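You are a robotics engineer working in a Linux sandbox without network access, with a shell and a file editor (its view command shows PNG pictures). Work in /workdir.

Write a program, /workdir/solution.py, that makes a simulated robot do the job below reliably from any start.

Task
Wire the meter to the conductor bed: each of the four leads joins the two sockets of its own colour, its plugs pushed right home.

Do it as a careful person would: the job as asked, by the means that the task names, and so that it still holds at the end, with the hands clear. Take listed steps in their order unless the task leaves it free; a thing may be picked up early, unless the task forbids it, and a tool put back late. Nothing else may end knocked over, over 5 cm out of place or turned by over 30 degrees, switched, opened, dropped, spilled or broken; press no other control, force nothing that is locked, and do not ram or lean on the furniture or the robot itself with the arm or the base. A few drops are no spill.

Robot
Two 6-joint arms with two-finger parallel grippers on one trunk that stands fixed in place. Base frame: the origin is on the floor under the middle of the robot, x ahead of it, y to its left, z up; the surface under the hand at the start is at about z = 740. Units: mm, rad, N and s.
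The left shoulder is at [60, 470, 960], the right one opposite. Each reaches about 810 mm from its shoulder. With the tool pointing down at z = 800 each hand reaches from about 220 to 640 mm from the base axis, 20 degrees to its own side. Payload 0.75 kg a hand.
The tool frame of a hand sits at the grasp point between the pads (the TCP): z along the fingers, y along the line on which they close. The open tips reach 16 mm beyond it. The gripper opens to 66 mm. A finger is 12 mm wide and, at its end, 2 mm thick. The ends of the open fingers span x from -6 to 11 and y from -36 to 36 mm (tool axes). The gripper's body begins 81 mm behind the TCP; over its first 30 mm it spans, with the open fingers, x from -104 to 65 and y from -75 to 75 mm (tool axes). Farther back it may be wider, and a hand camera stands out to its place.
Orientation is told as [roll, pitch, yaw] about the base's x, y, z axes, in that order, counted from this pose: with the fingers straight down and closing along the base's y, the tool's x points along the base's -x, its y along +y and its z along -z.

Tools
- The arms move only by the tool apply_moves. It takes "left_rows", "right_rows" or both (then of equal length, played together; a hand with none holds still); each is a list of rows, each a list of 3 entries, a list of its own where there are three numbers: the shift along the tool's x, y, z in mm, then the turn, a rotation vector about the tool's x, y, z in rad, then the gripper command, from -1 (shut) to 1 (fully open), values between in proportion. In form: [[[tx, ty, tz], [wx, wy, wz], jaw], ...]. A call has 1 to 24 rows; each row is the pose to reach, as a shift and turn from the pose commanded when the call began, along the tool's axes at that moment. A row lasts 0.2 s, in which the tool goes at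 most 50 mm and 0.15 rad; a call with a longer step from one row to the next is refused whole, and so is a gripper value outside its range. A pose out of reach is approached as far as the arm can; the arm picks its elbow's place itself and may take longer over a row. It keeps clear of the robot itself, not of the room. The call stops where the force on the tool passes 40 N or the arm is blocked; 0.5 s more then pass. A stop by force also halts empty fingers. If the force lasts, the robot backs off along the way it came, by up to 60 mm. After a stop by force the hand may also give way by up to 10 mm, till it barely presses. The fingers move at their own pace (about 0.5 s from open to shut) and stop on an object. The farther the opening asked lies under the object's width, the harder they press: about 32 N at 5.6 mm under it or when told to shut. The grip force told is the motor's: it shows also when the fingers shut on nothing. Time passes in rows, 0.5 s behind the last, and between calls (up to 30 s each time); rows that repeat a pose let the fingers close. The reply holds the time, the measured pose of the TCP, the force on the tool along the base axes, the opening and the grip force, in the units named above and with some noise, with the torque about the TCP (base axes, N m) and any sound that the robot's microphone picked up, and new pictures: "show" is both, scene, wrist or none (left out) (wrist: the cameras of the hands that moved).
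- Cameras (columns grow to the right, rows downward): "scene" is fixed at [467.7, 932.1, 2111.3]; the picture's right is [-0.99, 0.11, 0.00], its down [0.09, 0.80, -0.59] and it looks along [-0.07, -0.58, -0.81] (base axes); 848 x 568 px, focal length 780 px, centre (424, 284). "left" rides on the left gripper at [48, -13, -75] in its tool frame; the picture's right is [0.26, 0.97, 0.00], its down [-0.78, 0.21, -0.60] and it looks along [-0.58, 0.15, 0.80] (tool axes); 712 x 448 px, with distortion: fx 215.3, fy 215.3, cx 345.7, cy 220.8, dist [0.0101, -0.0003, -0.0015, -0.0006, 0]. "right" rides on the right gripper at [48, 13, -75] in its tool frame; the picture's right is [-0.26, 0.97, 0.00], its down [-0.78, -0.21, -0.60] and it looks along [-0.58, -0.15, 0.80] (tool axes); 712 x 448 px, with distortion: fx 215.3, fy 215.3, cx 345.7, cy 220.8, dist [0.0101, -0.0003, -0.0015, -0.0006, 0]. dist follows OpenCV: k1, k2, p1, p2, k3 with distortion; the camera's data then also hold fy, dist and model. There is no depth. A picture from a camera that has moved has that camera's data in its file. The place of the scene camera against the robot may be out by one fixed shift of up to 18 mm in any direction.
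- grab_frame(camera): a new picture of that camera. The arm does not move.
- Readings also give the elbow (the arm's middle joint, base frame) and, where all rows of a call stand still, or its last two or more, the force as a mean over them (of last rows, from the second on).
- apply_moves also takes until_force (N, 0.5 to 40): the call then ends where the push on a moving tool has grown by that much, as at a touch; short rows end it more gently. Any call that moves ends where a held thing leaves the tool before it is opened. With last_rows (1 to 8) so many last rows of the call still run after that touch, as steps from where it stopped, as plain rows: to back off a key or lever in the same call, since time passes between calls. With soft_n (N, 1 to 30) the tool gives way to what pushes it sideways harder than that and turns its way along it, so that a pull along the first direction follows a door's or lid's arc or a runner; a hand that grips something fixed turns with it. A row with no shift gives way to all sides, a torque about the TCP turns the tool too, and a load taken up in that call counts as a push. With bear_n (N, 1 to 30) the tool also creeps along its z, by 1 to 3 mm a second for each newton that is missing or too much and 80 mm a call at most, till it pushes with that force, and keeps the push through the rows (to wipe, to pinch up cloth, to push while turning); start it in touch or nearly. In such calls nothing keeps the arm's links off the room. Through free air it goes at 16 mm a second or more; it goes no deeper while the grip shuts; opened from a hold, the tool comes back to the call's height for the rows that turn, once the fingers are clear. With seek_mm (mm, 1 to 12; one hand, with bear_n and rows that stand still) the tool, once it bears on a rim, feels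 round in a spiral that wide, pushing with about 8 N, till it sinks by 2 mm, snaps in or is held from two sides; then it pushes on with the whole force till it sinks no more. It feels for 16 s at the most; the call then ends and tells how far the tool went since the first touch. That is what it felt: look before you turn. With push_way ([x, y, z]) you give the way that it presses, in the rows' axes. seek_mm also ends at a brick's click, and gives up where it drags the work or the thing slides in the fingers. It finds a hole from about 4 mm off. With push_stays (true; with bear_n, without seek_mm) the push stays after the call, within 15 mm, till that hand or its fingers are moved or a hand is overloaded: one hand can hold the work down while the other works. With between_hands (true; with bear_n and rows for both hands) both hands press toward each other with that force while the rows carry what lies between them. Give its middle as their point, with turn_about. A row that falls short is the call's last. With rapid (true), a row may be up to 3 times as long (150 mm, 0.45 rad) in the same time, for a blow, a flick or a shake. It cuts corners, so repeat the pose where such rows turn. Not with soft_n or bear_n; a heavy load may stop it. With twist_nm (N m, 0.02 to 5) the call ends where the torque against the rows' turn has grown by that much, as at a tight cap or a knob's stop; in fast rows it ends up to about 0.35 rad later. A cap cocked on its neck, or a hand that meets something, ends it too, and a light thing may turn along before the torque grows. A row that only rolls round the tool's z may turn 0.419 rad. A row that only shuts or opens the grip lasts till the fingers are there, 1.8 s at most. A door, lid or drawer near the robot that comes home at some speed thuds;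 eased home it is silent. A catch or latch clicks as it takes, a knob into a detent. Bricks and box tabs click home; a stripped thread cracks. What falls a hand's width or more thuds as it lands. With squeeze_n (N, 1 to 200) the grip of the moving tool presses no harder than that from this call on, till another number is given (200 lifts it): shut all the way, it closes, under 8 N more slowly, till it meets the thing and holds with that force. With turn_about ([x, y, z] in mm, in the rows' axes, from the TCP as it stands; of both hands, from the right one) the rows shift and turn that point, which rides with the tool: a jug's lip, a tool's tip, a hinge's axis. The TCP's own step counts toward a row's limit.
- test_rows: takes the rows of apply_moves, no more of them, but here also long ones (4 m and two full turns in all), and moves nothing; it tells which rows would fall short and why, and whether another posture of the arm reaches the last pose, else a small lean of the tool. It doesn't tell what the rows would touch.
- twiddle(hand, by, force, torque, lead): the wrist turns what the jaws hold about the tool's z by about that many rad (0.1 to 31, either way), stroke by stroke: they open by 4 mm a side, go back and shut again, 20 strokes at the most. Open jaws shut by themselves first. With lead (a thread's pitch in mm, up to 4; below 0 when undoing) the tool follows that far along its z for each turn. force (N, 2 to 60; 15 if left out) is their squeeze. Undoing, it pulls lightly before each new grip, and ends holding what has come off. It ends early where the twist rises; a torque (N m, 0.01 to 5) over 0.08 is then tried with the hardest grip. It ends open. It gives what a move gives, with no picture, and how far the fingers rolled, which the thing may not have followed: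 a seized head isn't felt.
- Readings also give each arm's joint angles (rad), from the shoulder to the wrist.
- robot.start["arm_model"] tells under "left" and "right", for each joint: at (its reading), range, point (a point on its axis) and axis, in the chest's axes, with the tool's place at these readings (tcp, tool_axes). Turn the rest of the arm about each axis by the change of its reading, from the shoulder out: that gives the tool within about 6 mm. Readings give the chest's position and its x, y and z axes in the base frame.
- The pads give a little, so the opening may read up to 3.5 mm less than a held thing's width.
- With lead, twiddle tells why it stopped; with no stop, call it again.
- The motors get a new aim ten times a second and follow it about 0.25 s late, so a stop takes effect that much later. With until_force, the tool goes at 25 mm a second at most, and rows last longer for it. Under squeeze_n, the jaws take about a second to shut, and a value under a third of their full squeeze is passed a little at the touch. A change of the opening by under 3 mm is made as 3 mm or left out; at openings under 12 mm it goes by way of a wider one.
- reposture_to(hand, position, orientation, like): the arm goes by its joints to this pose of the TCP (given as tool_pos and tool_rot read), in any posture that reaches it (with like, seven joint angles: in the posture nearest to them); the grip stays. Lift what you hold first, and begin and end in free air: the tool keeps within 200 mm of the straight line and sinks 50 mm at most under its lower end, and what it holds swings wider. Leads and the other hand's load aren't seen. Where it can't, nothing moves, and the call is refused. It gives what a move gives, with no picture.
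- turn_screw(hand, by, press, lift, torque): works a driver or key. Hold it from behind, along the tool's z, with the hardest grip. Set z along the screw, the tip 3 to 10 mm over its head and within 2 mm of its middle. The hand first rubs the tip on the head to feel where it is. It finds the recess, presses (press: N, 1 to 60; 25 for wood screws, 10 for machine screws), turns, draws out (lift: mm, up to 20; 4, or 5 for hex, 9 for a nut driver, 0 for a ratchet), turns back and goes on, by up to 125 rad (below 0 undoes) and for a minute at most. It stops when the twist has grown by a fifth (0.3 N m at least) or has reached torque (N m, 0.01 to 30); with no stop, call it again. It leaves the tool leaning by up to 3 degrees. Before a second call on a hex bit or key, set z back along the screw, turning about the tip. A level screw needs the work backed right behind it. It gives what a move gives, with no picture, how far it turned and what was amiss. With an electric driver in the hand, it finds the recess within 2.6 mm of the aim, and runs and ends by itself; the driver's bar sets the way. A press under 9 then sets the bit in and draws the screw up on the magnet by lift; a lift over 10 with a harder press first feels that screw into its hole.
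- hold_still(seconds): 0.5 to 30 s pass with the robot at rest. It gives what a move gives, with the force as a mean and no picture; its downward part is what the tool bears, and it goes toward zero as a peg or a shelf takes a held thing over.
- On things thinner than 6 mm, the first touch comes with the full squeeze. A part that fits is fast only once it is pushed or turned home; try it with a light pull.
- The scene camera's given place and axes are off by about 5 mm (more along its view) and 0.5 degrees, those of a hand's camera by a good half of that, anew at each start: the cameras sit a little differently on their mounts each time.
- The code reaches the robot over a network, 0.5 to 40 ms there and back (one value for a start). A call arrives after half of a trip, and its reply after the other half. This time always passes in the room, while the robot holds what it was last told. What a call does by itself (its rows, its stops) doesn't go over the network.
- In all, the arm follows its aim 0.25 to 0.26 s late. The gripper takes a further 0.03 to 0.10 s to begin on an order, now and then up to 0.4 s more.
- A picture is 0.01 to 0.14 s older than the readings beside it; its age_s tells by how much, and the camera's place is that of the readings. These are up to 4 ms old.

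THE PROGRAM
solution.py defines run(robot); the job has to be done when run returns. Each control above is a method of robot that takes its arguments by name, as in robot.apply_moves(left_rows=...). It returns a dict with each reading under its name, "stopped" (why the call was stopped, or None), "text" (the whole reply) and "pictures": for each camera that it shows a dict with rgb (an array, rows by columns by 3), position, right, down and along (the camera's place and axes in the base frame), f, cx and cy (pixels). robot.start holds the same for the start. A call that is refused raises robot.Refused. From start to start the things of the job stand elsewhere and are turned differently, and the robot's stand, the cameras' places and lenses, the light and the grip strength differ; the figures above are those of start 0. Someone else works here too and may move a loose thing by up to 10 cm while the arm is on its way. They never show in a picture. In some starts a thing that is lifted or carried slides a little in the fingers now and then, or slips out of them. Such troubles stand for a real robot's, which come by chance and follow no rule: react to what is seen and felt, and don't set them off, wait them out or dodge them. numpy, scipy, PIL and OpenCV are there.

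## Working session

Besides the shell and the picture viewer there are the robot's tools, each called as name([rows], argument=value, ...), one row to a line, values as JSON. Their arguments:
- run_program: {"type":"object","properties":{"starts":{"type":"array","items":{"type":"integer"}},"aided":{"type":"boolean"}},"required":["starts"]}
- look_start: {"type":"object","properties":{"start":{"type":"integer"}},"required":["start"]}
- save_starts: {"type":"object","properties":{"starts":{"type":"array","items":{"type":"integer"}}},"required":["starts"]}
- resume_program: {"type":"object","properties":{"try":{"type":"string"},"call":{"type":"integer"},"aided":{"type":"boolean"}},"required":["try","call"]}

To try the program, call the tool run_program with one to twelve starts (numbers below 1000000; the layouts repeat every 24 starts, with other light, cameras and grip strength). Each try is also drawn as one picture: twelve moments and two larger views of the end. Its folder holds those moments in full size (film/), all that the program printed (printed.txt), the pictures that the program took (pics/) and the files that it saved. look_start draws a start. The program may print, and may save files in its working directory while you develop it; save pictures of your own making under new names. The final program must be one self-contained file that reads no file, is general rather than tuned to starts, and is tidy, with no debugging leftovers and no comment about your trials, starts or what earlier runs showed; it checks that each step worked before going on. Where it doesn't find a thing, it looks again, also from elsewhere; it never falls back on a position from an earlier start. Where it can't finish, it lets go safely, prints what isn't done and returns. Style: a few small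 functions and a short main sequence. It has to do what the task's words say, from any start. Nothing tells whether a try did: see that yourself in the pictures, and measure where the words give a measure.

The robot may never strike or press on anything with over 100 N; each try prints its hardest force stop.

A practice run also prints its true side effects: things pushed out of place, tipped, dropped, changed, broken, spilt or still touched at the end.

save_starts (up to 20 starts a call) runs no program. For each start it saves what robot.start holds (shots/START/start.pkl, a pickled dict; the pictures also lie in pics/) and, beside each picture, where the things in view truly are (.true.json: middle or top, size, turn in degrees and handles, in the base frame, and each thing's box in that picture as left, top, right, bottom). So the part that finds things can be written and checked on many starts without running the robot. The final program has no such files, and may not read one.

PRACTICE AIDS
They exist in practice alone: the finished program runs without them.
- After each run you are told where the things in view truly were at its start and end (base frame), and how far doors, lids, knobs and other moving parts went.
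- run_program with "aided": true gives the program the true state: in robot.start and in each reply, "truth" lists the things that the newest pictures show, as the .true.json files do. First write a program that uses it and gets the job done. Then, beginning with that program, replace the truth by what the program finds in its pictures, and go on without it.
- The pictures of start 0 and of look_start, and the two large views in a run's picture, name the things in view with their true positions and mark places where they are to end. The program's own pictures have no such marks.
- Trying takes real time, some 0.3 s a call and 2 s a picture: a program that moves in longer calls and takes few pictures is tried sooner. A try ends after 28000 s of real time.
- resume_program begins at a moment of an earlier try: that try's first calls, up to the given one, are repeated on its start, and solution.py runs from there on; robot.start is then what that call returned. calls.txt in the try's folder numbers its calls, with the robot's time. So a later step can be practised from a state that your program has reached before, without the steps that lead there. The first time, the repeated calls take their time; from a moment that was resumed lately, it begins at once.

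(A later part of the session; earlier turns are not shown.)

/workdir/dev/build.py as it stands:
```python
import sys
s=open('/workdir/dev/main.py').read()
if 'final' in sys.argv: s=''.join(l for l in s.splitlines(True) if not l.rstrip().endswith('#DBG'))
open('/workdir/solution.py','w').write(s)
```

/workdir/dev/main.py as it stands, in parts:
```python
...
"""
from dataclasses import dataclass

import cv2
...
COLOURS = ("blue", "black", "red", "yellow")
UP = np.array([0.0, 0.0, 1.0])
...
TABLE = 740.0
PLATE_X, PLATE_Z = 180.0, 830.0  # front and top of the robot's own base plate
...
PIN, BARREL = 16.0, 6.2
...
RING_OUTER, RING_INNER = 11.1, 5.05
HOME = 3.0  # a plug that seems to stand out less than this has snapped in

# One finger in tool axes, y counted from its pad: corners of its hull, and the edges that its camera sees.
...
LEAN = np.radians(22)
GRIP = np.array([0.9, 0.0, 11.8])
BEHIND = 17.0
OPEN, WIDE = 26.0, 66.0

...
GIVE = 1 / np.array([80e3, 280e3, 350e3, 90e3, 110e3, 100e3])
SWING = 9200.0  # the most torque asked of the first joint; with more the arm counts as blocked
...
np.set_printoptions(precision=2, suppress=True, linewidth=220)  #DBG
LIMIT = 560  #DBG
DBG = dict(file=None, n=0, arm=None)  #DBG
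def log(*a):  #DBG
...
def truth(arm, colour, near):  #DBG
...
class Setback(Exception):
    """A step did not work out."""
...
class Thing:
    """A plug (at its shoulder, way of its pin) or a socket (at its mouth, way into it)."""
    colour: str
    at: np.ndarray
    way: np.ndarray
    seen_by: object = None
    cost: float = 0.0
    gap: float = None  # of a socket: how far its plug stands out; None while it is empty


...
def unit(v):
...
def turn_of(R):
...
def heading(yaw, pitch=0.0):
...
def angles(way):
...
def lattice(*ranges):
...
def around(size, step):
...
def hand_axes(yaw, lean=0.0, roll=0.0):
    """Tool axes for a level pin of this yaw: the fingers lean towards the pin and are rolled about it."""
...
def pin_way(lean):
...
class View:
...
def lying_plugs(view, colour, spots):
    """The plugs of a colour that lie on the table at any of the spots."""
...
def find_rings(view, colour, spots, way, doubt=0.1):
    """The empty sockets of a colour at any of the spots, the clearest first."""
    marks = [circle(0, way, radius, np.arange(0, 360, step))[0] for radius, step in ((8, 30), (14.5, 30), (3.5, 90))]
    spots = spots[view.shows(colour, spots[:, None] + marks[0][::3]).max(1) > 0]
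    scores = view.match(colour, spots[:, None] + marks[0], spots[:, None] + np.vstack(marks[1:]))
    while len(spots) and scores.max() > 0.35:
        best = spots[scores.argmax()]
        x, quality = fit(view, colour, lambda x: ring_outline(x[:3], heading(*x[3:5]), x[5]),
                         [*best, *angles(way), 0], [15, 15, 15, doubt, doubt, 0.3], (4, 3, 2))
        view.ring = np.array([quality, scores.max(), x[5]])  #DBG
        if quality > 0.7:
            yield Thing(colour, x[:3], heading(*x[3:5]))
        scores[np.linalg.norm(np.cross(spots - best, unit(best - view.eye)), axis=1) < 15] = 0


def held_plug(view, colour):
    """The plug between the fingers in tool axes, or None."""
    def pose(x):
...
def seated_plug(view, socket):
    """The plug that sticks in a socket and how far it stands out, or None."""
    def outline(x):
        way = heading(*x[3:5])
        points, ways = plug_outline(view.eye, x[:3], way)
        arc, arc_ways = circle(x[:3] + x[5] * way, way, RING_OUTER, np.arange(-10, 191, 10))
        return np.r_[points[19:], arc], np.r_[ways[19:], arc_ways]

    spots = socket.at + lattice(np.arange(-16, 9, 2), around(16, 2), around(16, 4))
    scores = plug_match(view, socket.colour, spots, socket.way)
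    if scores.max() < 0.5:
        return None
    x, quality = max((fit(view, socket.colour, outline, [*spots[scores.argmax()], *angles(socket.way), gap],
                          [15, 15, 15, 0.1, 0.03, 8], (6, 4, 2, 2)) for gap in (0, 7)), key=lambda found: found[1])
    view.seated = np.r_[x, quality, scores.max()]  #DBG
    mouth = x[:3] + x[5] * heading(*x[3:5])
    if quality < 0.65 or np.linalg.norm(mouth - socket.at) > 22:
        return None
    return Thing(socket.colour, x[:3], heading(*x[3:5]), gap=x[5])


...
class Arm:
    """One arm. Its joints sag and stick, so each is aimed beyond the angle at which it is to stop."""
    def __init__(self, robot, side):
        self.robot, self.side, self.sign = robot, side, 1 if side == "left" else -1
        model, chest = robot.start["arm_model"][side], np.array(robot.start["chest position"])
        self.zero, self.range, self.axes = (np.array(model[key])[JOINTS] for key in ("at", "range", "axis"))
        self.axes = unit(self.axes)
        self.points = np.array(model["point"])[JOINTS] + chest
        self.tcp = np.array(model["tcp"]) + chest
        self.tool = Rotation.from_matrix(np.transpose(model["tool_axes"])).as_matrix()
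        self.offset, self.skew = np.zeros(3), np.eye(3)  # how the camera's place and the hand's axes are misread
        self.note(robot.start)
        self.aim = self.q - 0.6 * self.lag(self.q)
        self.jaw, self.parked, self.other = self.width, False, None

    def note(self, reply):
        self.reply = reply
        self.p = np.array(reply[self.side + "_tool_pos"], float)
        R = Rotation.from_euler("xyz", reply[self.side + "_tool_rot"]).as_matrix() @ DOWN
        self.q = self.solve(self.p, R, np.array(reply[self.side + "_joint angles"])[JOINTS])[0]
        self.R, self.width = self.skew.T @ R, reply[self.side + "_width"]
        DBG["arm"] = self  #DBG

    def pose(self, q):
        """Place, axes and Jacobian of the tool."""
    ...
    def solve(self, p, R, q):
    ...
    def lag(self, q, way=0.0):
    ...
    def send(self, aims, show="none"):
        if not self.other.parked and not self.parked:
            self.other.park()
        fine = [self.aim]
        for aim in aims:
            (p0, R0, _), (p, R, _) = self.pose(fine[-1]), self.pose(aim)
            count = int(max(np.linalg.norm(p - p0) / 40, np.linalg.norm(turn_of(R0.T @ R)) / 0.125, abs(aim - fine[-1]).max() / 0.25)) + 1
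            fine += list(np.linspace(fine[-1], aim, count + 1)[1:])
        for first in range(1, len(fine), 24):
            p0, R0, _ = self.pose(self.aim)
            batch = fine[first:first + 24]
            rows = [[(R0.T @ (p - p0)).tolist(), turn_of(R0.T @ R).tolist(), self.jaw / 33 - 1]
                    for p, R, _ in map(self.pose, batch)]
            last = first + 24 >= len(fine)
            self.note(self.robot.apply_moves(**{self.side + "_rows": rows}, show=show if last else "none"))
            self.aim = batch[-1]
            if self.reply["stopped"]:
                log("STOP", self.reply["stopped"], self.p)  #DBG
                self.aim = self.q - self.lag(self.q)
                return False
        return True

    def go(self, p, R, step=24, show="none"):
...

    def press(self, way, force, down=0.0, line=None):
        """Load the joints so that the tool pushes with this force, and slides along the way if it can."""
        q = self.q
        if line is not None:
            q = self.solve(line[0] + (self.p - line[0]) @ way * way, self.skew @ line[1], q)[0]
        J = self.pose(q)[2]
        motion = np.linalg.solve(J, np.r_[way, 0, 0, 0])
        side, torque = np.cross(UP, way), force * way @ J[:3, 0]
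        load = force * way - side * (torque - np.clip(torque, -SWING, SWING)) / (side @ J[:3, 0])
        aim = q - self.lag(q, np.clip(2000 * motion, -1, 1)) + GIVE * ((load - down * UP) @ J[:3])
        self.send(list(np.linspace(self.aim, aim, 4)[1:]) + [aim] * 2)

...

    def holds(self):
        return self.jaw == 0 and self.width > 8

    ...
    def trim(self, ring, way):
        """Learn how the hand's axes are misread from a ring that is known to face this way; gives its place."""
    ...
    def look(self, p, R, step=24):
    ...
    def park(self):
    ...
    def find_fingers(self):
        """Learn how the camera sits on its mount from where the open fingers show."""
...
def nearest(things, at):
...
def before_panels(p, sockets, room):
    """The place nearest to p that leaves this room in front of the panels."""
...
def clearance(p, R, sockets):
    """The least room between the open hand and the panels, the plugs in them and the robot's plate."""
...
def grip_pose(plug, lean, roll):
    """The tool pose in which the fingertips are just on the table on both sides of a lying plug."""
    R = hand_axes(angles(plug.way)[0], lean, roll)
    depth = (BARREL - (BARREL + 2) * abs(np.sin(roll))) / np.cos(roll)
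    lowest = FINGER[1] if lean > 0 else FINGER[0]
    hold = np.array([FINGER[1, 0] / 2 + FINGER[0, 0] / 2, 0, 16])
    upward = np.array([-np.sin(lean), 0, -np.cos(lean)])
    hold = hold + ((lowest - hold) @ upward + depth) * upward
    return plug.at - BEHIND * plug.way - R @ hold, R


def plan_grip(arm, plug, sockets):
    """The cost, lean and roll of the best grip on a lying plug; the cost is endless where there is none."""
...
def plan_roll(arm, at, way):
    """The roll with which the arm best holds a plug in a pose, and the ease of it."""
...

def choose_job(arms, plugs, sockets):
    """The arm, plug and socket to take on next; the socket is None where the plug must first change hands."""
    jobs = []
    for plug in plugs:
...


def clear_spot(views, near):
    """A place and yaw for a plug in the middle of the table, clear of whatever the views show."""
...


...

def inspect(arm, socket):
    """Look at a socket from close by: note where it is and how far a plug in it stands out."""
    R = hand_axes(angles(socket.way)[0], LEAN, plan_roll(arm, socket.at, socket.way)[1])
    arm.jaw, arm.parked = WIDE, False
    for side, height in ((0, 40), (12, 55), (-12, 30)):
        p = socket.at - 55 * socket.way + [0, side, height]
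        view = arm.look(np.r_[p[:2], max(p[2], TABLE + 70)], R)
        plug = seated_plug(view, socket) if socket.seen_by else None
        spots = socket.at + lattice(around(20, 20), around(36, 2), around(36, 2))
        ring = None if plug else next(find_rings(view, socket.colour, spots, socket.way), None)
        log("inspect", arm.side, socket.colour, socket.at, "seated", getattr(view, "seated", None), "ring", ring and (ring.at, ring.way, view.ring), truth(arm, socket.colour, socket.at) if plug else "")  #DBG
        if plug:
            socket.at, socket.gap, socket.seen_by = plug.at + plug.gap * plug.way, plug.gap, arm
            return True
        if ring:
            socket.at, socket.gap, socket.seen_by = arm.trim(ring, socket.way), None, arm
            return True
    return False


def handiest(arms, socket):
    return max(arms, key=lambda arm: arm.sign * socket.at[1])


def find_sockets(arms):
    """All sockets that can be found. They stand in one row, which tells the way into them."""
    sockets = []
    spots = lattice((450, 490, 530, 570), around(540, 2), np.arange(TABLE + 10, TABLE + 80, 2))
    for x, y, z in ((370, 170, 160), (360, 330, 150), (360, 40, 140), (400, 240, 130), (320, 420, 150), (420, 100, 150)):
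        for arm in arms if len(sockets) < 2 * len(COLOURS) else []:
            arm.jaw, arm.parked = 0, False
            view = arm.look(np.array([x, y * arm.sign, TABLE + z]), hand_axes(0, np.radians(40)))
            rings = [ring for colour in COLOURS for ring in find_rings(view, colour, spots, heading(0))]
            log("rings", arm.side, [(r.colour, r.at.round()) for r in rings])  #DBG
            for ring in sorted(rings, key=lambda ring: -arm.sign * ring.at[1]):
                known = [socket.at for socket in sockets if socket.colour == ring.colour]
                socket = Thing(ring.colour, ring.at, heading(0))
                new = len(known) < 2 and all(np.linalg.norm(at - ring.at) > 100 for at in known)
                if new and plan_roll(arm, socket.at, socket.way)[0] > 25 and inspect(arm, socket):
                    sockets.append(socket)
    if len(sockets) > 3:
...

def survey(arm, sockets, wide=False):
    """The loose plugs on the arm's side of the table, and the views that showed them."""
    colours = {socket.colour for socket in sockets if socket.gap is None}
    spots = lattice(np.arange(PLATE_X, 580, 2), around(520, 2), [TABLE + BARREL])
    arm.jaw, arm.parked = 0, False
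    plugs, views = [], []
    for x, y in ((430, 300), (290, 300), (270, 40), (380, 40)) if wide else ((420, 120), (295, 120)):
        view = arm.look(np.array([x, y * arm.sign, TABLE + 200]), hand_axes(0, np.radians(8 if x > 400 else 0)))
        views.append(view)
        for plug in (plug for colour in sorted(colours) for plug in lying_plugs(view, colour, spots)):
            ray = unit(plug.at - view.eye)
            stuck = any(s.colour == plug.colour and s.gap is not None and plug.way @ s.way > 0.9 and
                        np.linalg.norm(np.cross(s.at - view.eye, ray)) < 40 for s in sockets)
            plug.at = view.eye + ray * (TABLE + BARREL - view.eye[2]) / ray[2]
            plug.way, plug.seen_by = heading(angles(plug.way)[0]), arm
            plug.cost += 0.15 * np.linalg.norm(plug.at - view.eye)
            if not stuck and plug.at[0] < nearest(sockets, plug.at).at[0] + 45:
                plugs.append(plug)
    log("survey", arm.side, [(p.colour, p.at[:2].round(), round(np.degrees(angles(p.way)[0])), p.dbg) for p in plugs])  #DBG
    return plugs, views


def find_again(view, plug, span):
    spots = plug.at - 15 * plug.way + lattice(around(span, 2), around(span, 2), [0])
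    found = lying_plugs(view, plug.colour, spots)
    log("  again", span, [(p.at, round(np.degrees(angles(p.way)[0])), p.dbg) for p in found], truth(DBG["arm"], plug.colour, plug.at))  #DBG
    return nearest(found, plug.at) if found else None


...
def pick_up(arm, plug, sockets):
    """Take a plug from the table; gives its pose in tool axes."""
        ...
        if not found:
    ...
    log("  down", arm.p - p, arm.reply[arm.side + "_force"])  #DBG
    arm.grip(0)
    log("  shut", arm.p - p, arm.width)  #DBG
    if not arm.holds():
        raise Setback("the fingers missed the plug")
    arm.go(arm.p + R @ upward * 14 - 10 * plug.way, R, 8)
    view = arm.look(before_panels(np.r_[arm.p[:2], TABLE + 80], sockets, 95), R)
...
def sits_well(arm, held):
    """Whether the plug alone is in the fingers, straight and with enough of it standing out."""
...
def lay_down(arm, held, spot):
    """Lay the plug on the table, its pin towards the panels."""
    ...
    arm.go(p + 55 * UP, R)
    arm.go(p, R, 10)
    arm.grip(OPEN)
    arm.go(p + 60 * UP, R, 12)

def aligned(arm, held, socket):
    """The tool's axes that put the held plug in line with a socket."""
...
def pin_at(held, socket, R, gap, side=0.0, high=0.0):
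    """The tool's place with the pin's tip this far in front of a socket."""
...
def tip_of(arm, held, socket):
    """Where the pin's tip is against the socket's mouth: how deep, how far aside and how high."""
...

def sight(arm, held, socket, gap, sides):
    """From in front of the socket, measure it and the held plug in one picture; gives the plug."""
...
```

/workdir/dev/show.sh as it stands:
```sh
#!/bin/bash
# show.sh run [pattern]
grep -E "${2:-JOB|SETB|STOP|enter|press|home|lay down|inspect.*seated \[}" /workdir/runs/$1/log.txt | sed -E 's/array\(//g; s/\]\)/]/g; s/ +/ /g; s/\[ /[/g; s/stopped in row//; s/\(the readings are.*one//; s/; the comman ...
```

View /workdir/view/a.png

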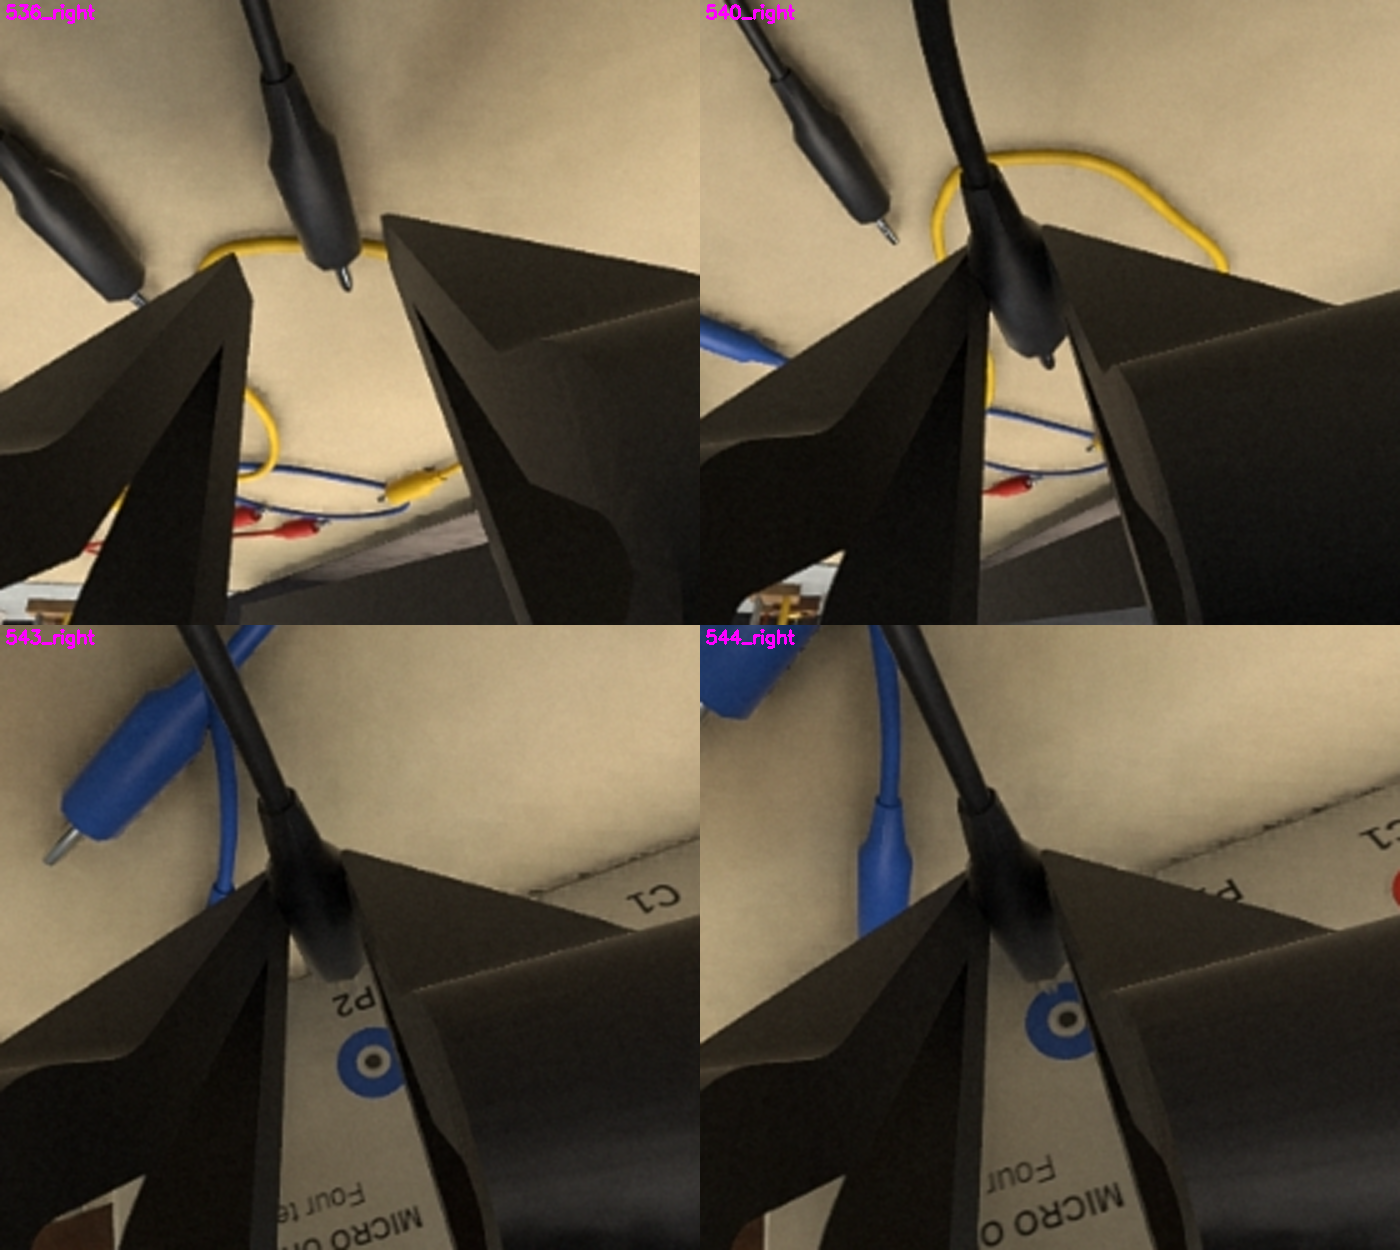

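```bash
cd /workdir && for s in 2 3; do echo == $s; dev/show.sh 019_start$s "JOB|SETB|STOP| grip|down|shut| held|again|home" 200 | grep -v sight | head -90; done | cut -c1-170
```

```text
== 2
49 JOB left blue [442.3 46.27 746.2 ] -> [526.52 -16.1 776.67]
60 again 60 [([443.21, 33.95, 739.92], -70, [1. , 0.98, 0. ]), ([389.99, 19.99, 741.98], -73, [0.98, 0.9 , 0. ])] ([444.0, 35.0, 746.0], 90)
60 grip 0 [22. 0.] room 22
62 again 24 [([444.33, 33.67, 742.47], -70, [0.96, 1. , 0. ])] ([444.0, 35.0, 746.0], 90)
64 down [1.49 -1.65 0.79] [-10.0, 11.5, 10.6]
65 shut [1.19 -4.05 0.49] 11.5
68 held [15.3 -0.31 -0.77 0.03 0.02 0.89 0.67] 11.5
92 STOP  2 (left hand): the force on the tool passed its limit at 40 N  [502.5 -15.1 789.5]
95 home [12.09 -0.54 -1.06] 33.0 ([510.0, -25.0, 783.0], 87)
105 JOB right black [411.93 -116.13 746.2 ] -> [525.2 -67.66 775.43]
121 again 60 [([411.03, -116.56, 745.92], 99, [1. , 0.92, 0. ])] ([412.0, -119.0, 746.0], 90)
121 grip 0 [22. 0.] room 20
123 again 24 [([411.33, -116.78, 746.8 ], 99, [0.96, 0.95, 0.06])] ([412.0, -119.0, 746.0], 90)
124 down [1.4 0.51 -0.07] [-10.3, -8.1, 10.1]
126 shut [1. 1.11 -0.27] 11.5
129 held [17.3 0.17 -0.68 0.04 -0.01 0.83 0.72] 11.5
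154 home [17.42 3.04 0.4 ] 33.1 ([517.0, -75.0, 782.0], 88)
166 JOB right blue [403.81 -56.75 746.2 ] -> [523.56 -235. 781.63]
173 again 60 [([403.96, -47.25, 747.65], -41, [1. , 0.99, 0. ])] ([395.0, -38.0, 746.0], 90)
173 grip 0 [22. 0.] room 52
175 again 24 [([401.81, -44.57, 749.01], -42, [0.98, 0.98, 0. ])] ([395.0, -38.0, 746.0], 90)
177 down [3.44 -0.69 -0.73] [-6.7, -10.3, 4.1]
178 shut [4.14 0.01 -1.23] 11.5
181 held [14.21 0.09 -0.36 -0. -0.02 0.92 0.75] 11.5
199 home [14.77 1.48 0.86] 33.1 ([517.0, -230.0, 782.0], 89)
219 home [12.53 1.3 -2.54] 32.8 ([517.0, -230.0, 782.0], 90)
228 JOB right black [346.15 -88.46 746.2 ] -> [521.63 -334.41 783.64]
234 again 60 [([343.74, -83.08, 744.78], 74, [1. , 0.85, 0. ])] ([342.0, -84.0, 746.0], 90)
234 grip 1 [22. 0.] room 69
236 again 24 [([343.31, -83.32, 746.69], 74, [0.96, 0.89, 0. ])] ([342.0, -84.0, 746.0], 90)
238 down [-1.1 -1.91 -0.66] [-3.1, -5.8, 15.1]
239 STOP  1 (right hand): the force on the tool passed its limit at 40 N  [334.2 -102.5 758.8]
239 shut [-3.5 0.19 -0.56] 18.4
242 held [21.53 0.32 -0.31 0.01 -0.01 0.94 0.67] 11.5
266 home [9.42 3.17 2.43] 33.1 ([509.0, -330.0, 784.0], 84)
278 JOB right yellow [319.13 -102.47 746.2 ] -> [528.4 35.6 779.86]
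289 again 60 [([317.16, -97.71, 743.67], 89, [1. , 0.9, 0. ])] ([317.0, -101.0, 746.0], 90)
289 grip 0 [22. 0.] room 61
291 again 24 [([317.08, -98.38, 746.28], 89, [0.96, 0.88, 0. ])] ([317.0, -101.0, 746.0], 90)
293 down [-1.35 -1.42 0.89] [-3.2, -6.8, 19.5]
294 shut [-6.55 0.48 0.69] 11.5
297 held [18.74 -0.24 -0.43 -0.05 -0.01 0.76 0.59] 11.5
316 home [14.21 1.36 3. ] 32.9 ([517.0, 25.0, 782.0], 89)
326 JOB right black [377.64 -366.25 746.2 ] -> [521.53 -333.84 783.46]
339 again 60 [] ([508.0, -329.0, 782.0], 91)
340 again 130 [] ([508.0, -329.0, 782.0], 91)
340 SETBACK the plug is not where it was seen
355 JOB left red [334.35 -101.42 746.2 ] -> [527.79 85.34 779.8 ]
365 again 60 [([332.02, -81.64, 744.1 ], -98, [0.98, 0.97, 0.32])] ([333.0, -84.0, 746.0], 90)
365 grip 0 [22. 0.] room 62
367 again 24 [([332.19, -82.92, 744.07], -98, [0.98, 1. , 0.45])] ([333.0, -84.0, 746.0], 90)
369 down [2.17 -1.57 2.21] [-6.9, 10.9, 5.1]
370 shut [1.47 -2.27 2.01] 11.5
373 held [15.53 -1.14 -2.32 0.05 0.01 0.85 0.71] 11.5
410 home [12.43 -1.52 1.07] 32.9 ([517.0, 75.0, 782.0], 89)
419 JOB right black [512.76 -217.49 746.2 ] -> [521.53 -333.84 783.46]
429 again 60 [] ([508.0, -329.0, 782.0], 91)
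431 again 130 [] ([508.0, -329.0, 782.0], 91)
431 SETBACK the plug is not where it was seen
442 JOB right black [377.2 -366.39 746.2 ] -> [521.53 -333.84 783.46]
453 again 60 [] ([508.0, -329.0, 782.0], 91)
455 again 130 [] ([508.0, -329.0, 782.0], 91)
455 SETBACK the plug is not where it was seen
470 JOB left red [233.68 -13.23 746.2 ] -> [525.93 340.42 780.09]
481 again 60 [([224.43, 2.28, 744.92], -112, [1. , 0.99, 0. ])] ([229.0, 0.0, 746.0], 90)
481 grip 10 [22. -10.] room 18
482 again 24 [([225.37, 0.78, 747.42], -112, [0.96, 1. , 0. ])] ([229.0, 0.0, 746.0], 90)
484 down [1.16 1.04 0.66] [0.4, 3.7, 11.8]
486 shut [2.66 0.94 0.06] 11.5
488 held [18.24 -0.8 -2.06 0.02 -0.01 0.85 0.67] 11.5
516 home [13.48 -0.78 0.39] 33.0 ([517.0, 330.0, 782.0], 89)
526 JOB right black [513.82 -218. 746.2 ] -> [521.53 -333.84 783.46]
538 again 60 [] ([508.0, -329.0, 782.0], 91)
540 again 130 [] ([508.0, -329.0, 782.0], 91)
540 SETBACK the plug is not where it was seen
552 JOB right blue [540.09 -18.97 746.2 ] -> [525.75 -15.82 778.3 ]
559 again 60 [] ([510.0, -24.0, 781.0], 92)
561 again 130 [] ([510.0, -24.0, 781.0], 92)
561 SETBACK the plug is not where it was seen
== 3
49 JOB left blue [489.92 157.3 746.2 ] -> [521.94 -21.71 783.03]
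61 again 60 [([509.82, 166.17, 749.52], -60, [1., 1., 0.]), ([472.95, 119.45, 754.59], -52, [1. , 0.81, 0. ])] ([502.0, 172.0, 746.0], 90)
61 grip 51 [22. 30.] room 11
64 again 24 [([502.17, 173.36, 744.32], -59, [0.98, 1. , 0. ])] ([502.0, 172.0, 746.0], 90)
65 again 24 [([502.58, 174.42, 744.24], -59, [0.96, 1. , 0. ])] ([502.0, 172.0, 746.0], 90)
67 down [0.84 -6.26 5.09] [-11.5, 6.3, 16.1]
68 shut [3.34 -5.46 4.79] 10.1
70 STOP  3 (left hand): the held thing left the tool [479. 190.7 768.9]
70 SETBACK the move was stopped
80 JOB left blue [492.37 158.8 746.2 ] -> [521.94 -21.71 783.03]
89 again 60 [([512.12, 169.14, 748.7 ], -58, [1., 1., 0.]), ([457.11, 140.61, 752.86], 127, [0.73, 0.81, 0. ])] ([505.0, 173.0, 746.0], 90)
89 grip 56 [22. 30.] room 8
92 again 24 [([505.16, 173.79, 743.99], -57, [0.89, 1. , 0. ])] ([505.0, 173.0, 746.0], 90)
93 again 24 [([505.22, 175.5 , 743.9 ], -58, [0.94, 1. , 0. ])] ([505.0, 173.0, 746.0], 90)
95 down [-0.79 -6.3 5.08] [-16.2, 8.8, 19.6]
96 shut [0.71 -6.5 2.58] 11.3
99 held [7.95 0.83 -6.26 -0.03 0.02 1. 0.87] 11.3
99 lay down [290. 30. 746.2]
113 JOB left blue [462.26 119.33 746.2 ] -> [521.94 -21.71 783.03]
119 again 60 [([469.32, 131.66, 745.93], -22, [1., 1., 0.])] ([466.0, 133.0, 746.0], 90)
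119 grip 0 [22. 0.] room 25
121 again 24 [([470.58, 133.64, 748.19], -22, [0.96, 1. , 0. ])] ([466.0, 133.0, 746.0], 90)
123 down [0.09 -1.03 0.64] [-0.2, -0.7, 12.0]
124 shut [-1.21 -3.23 0.14] 11.7
127 held [18.85 0.4 0.85 -0.05 0.02 1. 0.82] 11.7
145 STOP  4 (left hand): the force on the tool passed its limit at 40 N  [500.7 -20.7 797.3]
146 STOP  5 (left hand): the force on the tool passed its limit at 40 N  [502.2 -21.1 796. ]
147 STOP  5 (left hand): the force on the tool passed its limit at 40 N  [503.6 -21.2 795.6]
150 home [15.27 -4.28 -2.14] 28.3 ([513.0, -26.0, 782.0], 91)
164 home [10.28 0.18 -0.71] 28.3 ([517.0, -25.0, 782.0], 91)
174 JOB right black [427.6 -9.93 746.2 ] -> [522.44 -71.86 785.48]
188 again 60 [([368.86, -4.8 , 765.25], 70, [0.89, 0.78, 0.77]), ([418.21, -6.6 , 747.09], 65, [1. , 0.72, 0. ])] ([418.0, -15.0, 746.0], 90)
188 grip 0 [22. 0.] room 19
190 again 24 [([416.25, -5.65, 747.74], 65, [0.96, 0.71, 0. ])] ([418.0, -15.0, 746.0], 90)
192 down [0.62 -2.12 -0.92] [-4.4, -5.8, 9.3]
193 shut [2.42 -2.22 -1.12] 11.4
196 held [19.5 -0.1 0.61 -0.03 -0.01 0.92 0.82] 11.4
217 STOP  5 (right hand): the force on the tool passed its limit at 40 N  [493.3 -67.7 798.1]
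220 home [12.81 0.12 0.23] 27.7 ([512.0, -75.0, 782.0], 89)
234 home [15.37 -0.87 0.9 ] 27.8 ([517.0, -75.0, 782.0], 89)
242 JOB right blue [308.59 -118.55 746.2 ] -> [522.87 -221.78 786.42]
250 again 60 [([304.21, -96.71, 747.43], -112, [0.98, 1. , 0. ])] ([301.0, -95.0, 746.0], 90)
250 grip 10 [22. -10.] room 50
252 again 24 [([303.71, -96.34, 746.93], -113, [0.96, 1. , 0. ])] ([301.0, -95.0, 746.0], 90)
253 down [1.2 -1.65 -0.97] [-0.9, -2.4, 9.3]
255 shut [0.9 -1.55 -1.67] 12.0
257 held [17.02 0.75 -1.5 0.05 -0.01 0.92 0.82] 12.0
291 home [15.27 -2.22 1.31] 27.6 ([517.0, -230.0, 782.0], 88)
311 home [16.83 -0.41 0.27] 27.9 ([517.0, -230.0, 782.0], 90)
320 JOB left red [399.68 160.95 746.2 ] -> [519.34 79.25 779.89]
328 again 60 [] ([363.0, 52.0, 747.0], 87)
329 again 130 [] ([363.0, 52.0, 747.0], 87)
329 SETBACK the plug is not where it was seen
338 JOB right yellow [350.39 -199.71 746.2 ] -> [520.96 27.25 781.6 ]
352 again 60 [([321.5 , -180.9 , 741.83], 84, [1. , 0.77, 1. ])] ([324.0, -184.0, 746.0], 90)
352 grip 5 [22. 0.] room 59
354 again 24 [([319.66, -176.4 , 744.55], 85, [0.96, 0.84, 0.58])] ([324.0, -184.0, 746.0], 90)
356 down [4.66 -0.27 1.07] [-7.4, -11.8, 21.7]
357 shut [8.76 -0.47 1.07] 11.6
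360 held [15.45 0.26 -0.2 0.02 0. 0.88 0.76] 11.4
386 STOP  4 (right hand): the force on the tool passed its limit at 40 N  [492.2 27.7 797.5]
388 STOP  2 (right hand): the force on the tool passed its limit at 40 N  [492.6 28.5 796.7]
391 home [9.68 -0.03 0.54] 27.7 ([511.0, 25.0, 783.0], 88)
406 home [16.37 -1.85 2.43] 28.5 ([517.0, 25.0, 783.0], 88)
416 JOB left red [398.29 51. 746.2 ] -> [519.34 79.25 779.89]
425 again 60 [([383.11, 46.28, 741.06], 65, [1. , 0.85, 1. ]), ([360.76, 58.41, 739.11], 89, [0.83, 0.73, 1. ])] ([387.0, 44.0, 746.0], 90)
425 grip 0 [22. 0.] room 46
427 again 24 [([383.57, 47.61, 743.21], 65, [0.91, 0.91, 1. ])] ([387.0, 44.0, 746.0], 90)
429 down [3.2 -2.99 1.16] [1.9, -3.8, 5.0]
430 shut [2.7 -2.79 0.46] 11.4
433 held [20.64 -0.18 -1.92 0.01 -0.01 0.88 0.74] 11.4
453 STOP  5 (left hand): the force on the tool passed its limit at 40 N  [491.8 76.5 795.6]
457 home [17.87 -3.64 0.86] 28.1 ([517.0, 75.0, 782.0], 90)
471 STOP  5 (left hand): the force on the tool passed its limit at 40 N  [496.5 76.5 791.1]
473 STOP  5 (left hand): the force on the tool passed its limit at 40 N  [496.5 76.4 790.8]
476 STOP  3 (left hand): the force on the tool passed its limit at 40 N  [496.5 76.1 790.5]
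478 home [13.55 -0.97 0.98] 28.2 ([517.0, 75.0, 782.0], 91)
489 JOB left red [403.77 123.22 746.2 ] -> [516.87 339.81 779.04]
496 again 60 [([403.83, 134.15, 739.43], 78, [0.98, 0.99, 0. ])] ([412.0, 131.0, 746.0], 90)
496 grip 0 [22. 0.] room 18
497 again 24 [([405.84, 135.38, 742.51], 79, [0.94, 0.97, 0.06])] ([412.0, 131.0, 746.0], 90)
499 down [0.17 -0.6 0.97] [-11.9, 13.7, 9.3]
500 shut [2.17 -1. 1.27] 11.4
503 held [18.15 -0.31 -1.37 0.03 0.02 0.92 0.78] 11.4
564 home [9.82 -3.3 1.2 ] 27.9 ([508.0, 330.0, 784.0], 85)
581 home [17.19 -0.08 1.95] 27.8 ([517.0, 330.0, 783.0], 88)
```

```bash
cd /workdir && python3 - <<'E'
s=open('dev/main.py').read()
def rep(a,b,n=1):
    global s
    assert s.count(a)==n,(a,s.count(a))
    s=s.replace(a,b)
rep("from dataclasses import dataclass\n","from contextlib import suppress\nfrom dataclasses import dataclass\n")
rep("HOME = 3.0  # a plug that seems to stand out less than this has snapped in\n","")
rep("LIMIT = 560  #DBG","LIMIT = 900  #DBG")
rep('''    gap: float = None  # of a socket: how far its plug stands out; None while it is empty
''','''    gap: float = None  # of a socket: how far its plug seems to stand out; None while it is empty
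    home: bool = False
''')
rep('''            yield Thing(colour, x[:3], heading(*x[3:5]))
''','''            yield Thing(colour, x[:3], heading(*x[3:5]), cost=1 - quality)
''')
rep('''                          [15, 15, 15, 0.1, 0.03, 8], (6, 4, 2, 2)) for gap in (0, 7)), key=lambda found: found[1])''',
'''                          [15, 15, 15, 0.03, 0.02, 5], (6, 4, 2, 2)) for gap in (0, 7)), key=lambda found: found[1])''')
rep('''    if quality < 0.65 or np.linalg.norm(mouth - socket.at) > 22:
        return None
    return Thing(socket.colour, x[:3], heading(*x[3:5]), gap=x[5])''','''    if quality < 0.65 or x[5] > PIN or np.linalg.norm(mouth - socket.at) > 22:
        return None
    return Thing(socket.colour, mouth, socket.way, gap=x[5])''')
rep('''    """The plug that sticks in a socket and how far it stands out, or None."""''','''    """A socket as it shows with its plug in it, or None."""''')
rep("self.jaw, self.parked, self.other = self.width, False, None","self.jaw, self.parked, self.other = WIDE, False, None")
rep('''        self.note(robot.start)
''','''        self.snapped = False
        self.note(robot.start)
''')
rep('''        self.reply = reply
''','''        self.reply = reply
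        self.snapped |= "snap" in str(reply.get("heard"))
''')
rep('''            self.note(self.robot.apply_moves(**{self.side + "_rows": rows}, show=show if last else "none"))
''','''            try:
                self.note(self.robot.apply_moves(**{self.side + "_rows": rows}, show=show if last else "none"))
            except self.robot.Refused as refusal:
                raise Setback("the move was refused") from refusal
''')
a=s.index("    def press(self");b=s.index("    def holds(self")
s=s[:a]+'''    def press(self, way, force, down=0.0):
        """Load the joints so that the tool pushes with this force, and slides along the way if it can."""
        J = self.pose(self.q)[2]
        motion = np.linalg.solve(J, np.r_[way, 0, 0, 0])
        side, torque = np.cross(UP, way), force * way @ J[:3, 0]
        load = force * way - down * UP - side * (torque - np.clip(torque, -SWING, SWING)) / (side @ J[:3, 0])
        aim = self.q - self.lag(self.q, np.clip(2000 * motion, -1, 1)) + GIVE * (load @ J[:3])
        return self.send(list(np.linspace(self.aim, aim, 4)[1:]) + [aim] * 2)

    def relax(self):
        self.send([self.q - self.lag(self.q)] * 2)

    def grip(self, jaw):
        self.jaw = jaw
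        if not self.send([self.aim] * 3):
            self.send([self.aim] * 3)

'''+s[b:]
rep("OPEN, WIDE = 26.0, 66.0","AJAR, OPEN, WIDE = 17.0, 26.0, 66.0")
a=s.index("def choose_job(");b=s.index("def clear_spot(")
s=s[:a]+'''def lever(arm, socket):
    """How far beside the shoulder the push on a socket passes; from far across the arm cannot push hard."""
    return abs(np.cross(socket.at - arm.points[0], socket.way)[2])


def choose_job(arms, plugs, sockets, failures):
    """The arm, plug and socket to take on next; the socket is None where the plug must first change hands."""
    jobs = []
    for plug in plugs:
        failed = sum(other.colour == plug.colour and np.linalg.norm(other.at - plug.at) < 40 for other in failures)
        empty = [socket for socket in sockets if socket.colour == plug.colour and socket.gap is None]
        for arm in arms if empty and failed < 3 else []:
            cost = plan_grip(arm, plug, sockets)[0] + plug.cost + 120 * failed - 0.5 * plug.at[0]
            cost += 0.1 * np.linalg.norm(plug.at[:2] - arm.points[0, :2])
            socket = min(empty, key=lambda socket: lever(arm, socket))
            if cost < np.inf:
                direct = lever(arm, socket) < 515 and plan_roll(arm, socket.at, socket.way)[0] > 12
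                jobs.append((cost, arm, plug, socket) if direct else (cost + 150, arm, plug, None))
    return min(jobs, key=lambda job: job[0])[1:] if jobs else None


'''+s[b:]
a=s.index("def inspect(");b=s.index("def survey(")
s=s[:a]+'''def inspect(arm, socket):
    """Look at a socket from close by: note where it is, and whether its plug is missing or stands well out."""
    R = hand_axes(angles(socket.way)[0], LEAN, plan_roll(arm, socket.at, socket.way)[1])
    arm.jaw, arm.parked = WIDE, False
    for side, height in ((0, 40), (12, 55), (-12, 30)):
        p = socket.at - 55 * socket.way + [0, side, height]
        view = arm.look(np.r_[p[:2], max(p[2], TABLE + 70)], R)
        filled = seated_plug(view, socket) if socket.seen_by else None
        spots = socket.at + lattice(around(20, 20), around(36, 2), around(36, 2))
        ring = None if filled else next(find_rings(view, socket.colour, spots, socket.way), None)
        log("inspect", arm.side, socket.colour, socket.at, "seated", getattr(view, "seated", None), "ring", ring and (ring.at, ring.way, view.ring), truth(arm, socket.colour, socket.at) if socket.gap is not None else "")  #DBG
        if filled:
            socket.at, socket.gap, socket.home = filled.at, filled.gap, socket.home and filled.gap < 8
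        elif ring and ring.cost < (0.25 if socket.gap is None else 0.1):
            socket.at, socket.gap, socket.home = arm.trim(ring, socket.way), None, False
        else:
            continue
        socket.seen_by = arm
        return True
    return False


def handiest(arms, socket):
    return min(arms, key=lambda arm: lever(arm, socket))


def spot_sockets(arm, p, sockets):
    """Look at the panels from a place, and add the sockets that are new and stand in line with the others."""
    arm.jaw, arm.parked = 0, False
    view = arm.look(p, hand_axes(0, np.radians(40)))
    spots = lattice((450, 490, 530, 570), around(540, 2), np.arange(TABLE + 10, TABLE + 80, 2))
    rings = [ring for colour in COLOURS for ring in find_rings(view, colour, spots, heading(0))]
    log("rings", arm.side, [(r.colour, r.at.round()) for r in rings])  #DBG
    row = [thing.at for thing in sockets + rings if thing.colour != "black"]
    for ring in sorted(rings, key=lambda ring: -arm.sign * ring.at[1]) if len(row) > 1 else []:
        known = [socket.at for socket in sockets if socket.colour == ring.colour]
        new = len(known) < 2 and all(np.linalg.norm(at - ring.at) > 100 for at in known)
        in_line = (abs(ring.at - np.median(row, 0))[[0, 2]] < 30).all()
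        socket = Thing(ring.colour, ring.at, heading(0))
        if new and in_line and lever(arm, socket) < 515 and inspect(arm, socket):
            sockets.append(socket)


def find_sockets(arms):
    """All sockets that can be found. They stand in one row, which tells the way into them."""
    sockets = []
    for x, y, z in ((370, 170, 160), (360, 330, 150), (360, 40, 140), (400, 240, 130), (320, 420, 150), (400, 100, 150)):
        for arm in arms:
            if len(sockets) < 2 * len(COLOURS):
                with suppress(Setback):
                    spot_sockets(arm, np.array([x, y * arm.sign, TABLE + z]), sockets)
    if len(sockets) > 4:
        x, y, _ = np.transpose([socket.at for socket in sockets])
        for socket in sockets:
            socket.way = heading(-np.arctan(np.polyfit(y, x, 1)[0]))
    log("sockets", [(s.colour, s.at.round()) for s in sockets], sockets[0].way)  #DBG
    return sockets


'''+s[b:]
a=s.index("def survey(");b=s.index("def find_again(")
s=s[:a]+'''def survey(arm, sockets, wide=False):
    """The loose plugs on the arm's side of the table, and the views that showed them."""
    colours = sorted({socket.colour for socket in sockets if socket.gap is None})
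    spots = lattice(np.arange(PLATE_X, 580, 2), around(560, 2), [TABLE + BARREL])
    places = ((0, 320), (-130, 320), (-150, 20), (-20, 20), (-70, 180)) if wide else ((0, 120), (-125, 120))
    front = min(420, min(socket.at[0] for socket in sockets) - 70)
    arm.jaw, arm.parked = 0, False
    plugs, views = [], []
    for x, y in places if colours else []:
        with suppress(Setback):
            p = np.array([max(front + x, 270), y * arm.sign, TABLE + 200])
            views.append(arm.look(p, hand_axes(0, np.radians(0 if x else 8))))
    for view in views:
        for plug in (plug for colour in colours for plug in lying_plugs(view, colour, spots)):
            ray = unit(plug.at - view.eye)
            stuck = any(s.colour == plug.colour and s.gap is not None and plug.way @ s.way > 0.9 and
                        np.linalg.norm(np.cross(s.at - view.eye, ray)) < 40 for s in sockets)
            plug.at = view.eye + ray * (TABLE + BARREL - view.eye[2]) / ray[2]
            plug.way, plug.seen_by = heading(angles(plug.way)[0]), arm
            plug.cost += 0.15 * np.linalg.norm(plug.at - view.eye)
            if not stuck and plug.at[0] < nearest(sockets, plug.at).at[0] + 20:
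                plugs.append(plug)
    log("survey", arm.side, [(p.colour, p.at[:2].round(), round(np.degrees(angles(p.way)[0])), p.dbg) for p in plugs])  #DBG
    return plugs, views


'''+s[b:]
rep('''    upward = np.array([-np.sin(lean), 0, -np.cos(lean)])
    for _ in range(3):
''','''    if cost == np.inf or clearance(*grip_pose(plug, lean, roll), sockets) < 0:
        raise Setback("there is no room for the hand at the plug")
    upward = np.array([-np.sin(lean), 0, -np.cos(lean)])
    for _ in range(3):
''')
rep('''    arm.grip(0)
    log("  shut"''','''    if abs(roll) > 0.25:
        arm.grip(AJAR)
        arm.go(p - 3 * UP, R, 5)
        log("  down again", arm.p - p, arm.reply[arm.side + "_force"])  #DBG
    arm.grip(0)
    log("  shut"''')
rep("arm.go(arm.p + R @ upward * 14 - 10 * plug.way, R, 8)","arm.go(before_panels(arm.p + R @ upward * 14 - 10 * plug.way, sockets, 55), R, 8)")
rep('''    arm.go(p, R, 10)
    arm.grip(OPEN)
''','''    with suppress(Setback):
        arm.go(p, R, 10)
    arm.grip(OPEN)
''')
a=s.index("def sight(")
s=s[:a]+'''def sight(arm, held, socket, gap, sides, doubt):
    """Measure a socket from in front of it, between the fingers; gives the view that showed it."""
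    R = aligned(arm, held, socket)
    for side in sides:
        view = arm.look(pin_at(held, socket, R, gap, side), R, 10)
        spots = socket.at + lattice([0], around(0.7 * gap, 1.5), around(0.7 * gap, 1.5))
        ring = next(find_rings(view, socket.colour, spots, socket.way, doubt), None)
        log("  sight", gap, side, "ring", ring and ring.at, ring and ring.way - socket.way, getattr(view, "ring", None), "tip-ring", ring and view.p + view.R @ (held.at + PIN * held.way) - ring.at, turn_of(arm.skew), truth(arm, held.colour, socket.at))  #DBG
        if ring:
            socket.at = arm.trim(ring, socket.way)
            return view
    raise Setback("the socket does not show between the fingers")


def likeliest(misses):
    """Where to try the pin next. Meeting the panel late or early tells of an error along the line of sight."""
    places = lattice(around(6, 0.5), around(8, 0.5))
    depth = np.mean([1.2] + [miss[0] for miss in misses])
    chance = np.exp(-(((places - [0, 0.2 - 0.55 * depth]) / [2.5, 3]) ** 2).sum(1))
    for miss in misses:
        chance *= 1 - 0.9 * np.exp(-(np.linalg.norm(places - miss[1:], axis=1) / 1.8) ** 4)
    return places[chance.argmax()]


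def enter(arm, held, socket):
    """Line the pin up and try it under a light push, till it slides in; gives the plug as it is then held."""
    misses = []
    for _ in range(8):
        view = sight(arm, held, socket, 45, (0, 14, -14), 0.1)
        held = held_plug(view, held.colour)
        log("  held", getattr(view, "held", None), arm.width)  #DBG
        if not sits_well(arm, held):
            raise Setback("the plug has shifted in the fingers")
        sight(arm, held, socket, 20, (0, 4, -4), 0.005)
        R, place = aligned(arm, held, socket), likeliest(misses)
        for gap, step in ((6, 5), (-1, 3)):
            arm.go(pin_at(held, socket, R, gap, *place), R, step)
        tips = []
        e0 = tip_of(arm, held, socket)  #DBG
        for force in (6, 14, 18):
            arm.press(socket.way, force)
            tips.append(tip_of(arm, held, socket))
        if 1.5 < tips[-1][0] - tips[0][0] < 5:
            arm.press(socket.way, 22, 3)
            tips.append(tip_of(arm, held, socket))
        log("  enter", place, e0, *tips, arm.reply[arm.side + "_force"], truth(arm, held.colour, socket.at))  #DBG
        if tips[-1][0] > 6:
            return held
        misses.append(tips[0])
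        arm.relax()
        arm.go(arm.p - 20 * socket.way, R, 6)
    raise Setback("the pin does not find the socket")


def press_home(arm, socket):
    """Push till the plug snaps in and let go. One that binds is gripped afresh, which takes the strain off it."""
    for down in (0, 4, -2):
        for force in (22, 25, 28):
            if arm.snapped or not arm.press(socket.way, force, down):
                break
            log("  press", force, down, arm.p, arm.reply[arm.side + "_force"], arm.reply.get("heard"), truth(arm, socket.colour, socket.at))  #DBG
        if arm.snapped:
            arm.press(socket.way, 16)
        arm.relax()
        arm.grip(AJAR)
        if arm.snapped or down < 0:
            break
        arm.grip(0)
    socket.gap, socket.home = 0 if arm.snapped else 5, arm.snapped
    log("  home", arm.snapped, truth(arm, socket.colour, socket.at))  #DBG
    arm.grip(OPEN)
    arm.go(arm.p - 40 * arm.R[:, 2], arm.R, 8)
    inspect(arm, socket)


def plug_in(arm, held, socket):
    R = aligned(arm, held, socket)
    arm.go(pin_at(held, socket, R, 60, high=25), R)
    arm.snapped = False
    enter(arm, held, socket)
    press_home(arm, socket)


def check(arm, socket):
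    """Look at a socket again; take hold of a plug that is not home and press it once more."""
    if not inspect(arm, socket) or socket.gap is None or socket.home:
        return
    held = Thing(socket.colour, GRIP + BEHIND * pin_way(LEAN), pin_way(LEAN))
    R = aligned(arm, held, socket)
    p = pin_at(held, socket, R, max(socket.gap, 2) - PIN, high=-1)
    arm.jaw, arm.snapped = OPEN, False
    arm.go(p - 30 * R[:, 2], R)
    arm.go(p, R, 6)
    arm.grip(0)
    if not arm.holds():
        raise Setback("the fingers missed the plug")
    press_home(arm, socket)


def recover(arm, sockets, spot):
    """After a setback: back away, lay down whatever is held and lift the open hand."""
    for _ in range(3):
        with suppress(Setback):
            arm.relax()
            if not arm.holds():
                arm.grip(OPEN)
            if arm.p[2] > TABLE + 35:
                arm.go(before_panels(arm.p, sockets, 75), arm.R, 8)
            arm.go(np.r_[arm.p[:2] - 40 * arm.R[:2, 2], max(arm.p[2], TABLE + 80)], arm.R, 12)
            if arm.holds():
                lay_down(arm, None, spot)
            return
    arm.grip(OPEN)


# ---------------------------------------------------------------- the job

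def fill_sockets(arms, sockets):
    """Bring plug after plug to its socket, looking the table over again after each."""
    plugs, views, failures, searched = [], {}, [], False
    for arm in arms:
        found, views[arm] = survey(arm, sockets)
        plugs += found
    for _ in range(24):
        if DBG["arm"].reply["time"] > LIMIT: return  #DBG
        job = choose_job(arms, plugs, sockets, failures)
        if job is None:
            if searched:
                return
            plugs, searched = [plug for arm in arms for plug in survey(arm, sockets, True)[0]], True
            continue
        arm, plug, socket = job
        log("JOB", arm.side, plug.colour, plug.at, "->", socket and socket.at)  #DBG
        spot = clear_spot(sum(views.values(), []), plug.at)
        try:
            held = pick_up(arm, plug, sockets)
            if socket and sits_well(arm, held):
                plug_in(arm, held, socket)
            else:
                log("  lay down", spot)  #DBG
                lay_down(arm, held, spot)
        except Setback as error:  #DBG
            log("SETBACK", error)  #DBG
            failures.append(plug)  #DBG
            recover(arm, sockets, spot)  #DBG
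        except Setback:
            failures.append(plug)
            recover(arm, sockets, spot)
        found, views[arm] = survey(arm, sockets)
        plugs, searched = found + [p for p in plugs if p.seen_by is not arm and p.colour != plug.colour], False


def check_sockets(arms, sockets):
    for socket in sorted(sockets, key=lambda socket: socket.at[1]):
        arm = handiest(arms, socket)
        try:
            check(arm, socket)
        except Setback:
            log("SETBACK in check")  #DBG
            recover(arm, sockets, np.array([350, 0, TABLE]))


def report(sockets):
    for colour in COLOURS:
        count = sum(socket.home for socket in sockets if socket.colour == colour)
        if count < 2:
            print(f"Not done: the {colour} lead has only {count} of its 2 plugs pushed home.")


def run(robot):
    arms = left, right = Arm(robot, "left"), Arm(robot, "right")
    left.other, right.other = right, left
    for arm in arms:
        arm.find_fingers()
        log(arm.side, arm.offset)  #DBG
    sockets = find_sockets(arms)
    for _ in range(3):
        if DBG["arm"].reply["time"] > LIMIT: break  #DBG
        if not all(socket.home for socket in sockets):
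            fill_sockets(arms, sockets)
            check_sockets(arms, sockets)
    for arm in arms:
        with suppress(Setback):
            arm.park()
    report(sockets)
'''
open('dev/main.py','w').write(s)
E
python3 dev/build.py && python3 -m py_compile solution.py && python3 -m pyflakes solution.py 2>/dev/null | head; grep -n "HOME" dev/main.py
```

```text
(no output)
```

```bash
cd /workdir && python3 - <<'E'
s=open('dev/main.py').read()
a='''        arm.grip(0)
    socket.gap, socket.home'''
b='''        arm.grip(0)
        if not arm.holds():
            raise Setback("the plug has fallen out")
    socket.gap, socket.home'''
assert a in s
open('dev/main.py','w').write(s.replace(a,b))
E
python3 dev/build.py && python3 -m py_compile solution.py
```

```text
(no output)
```

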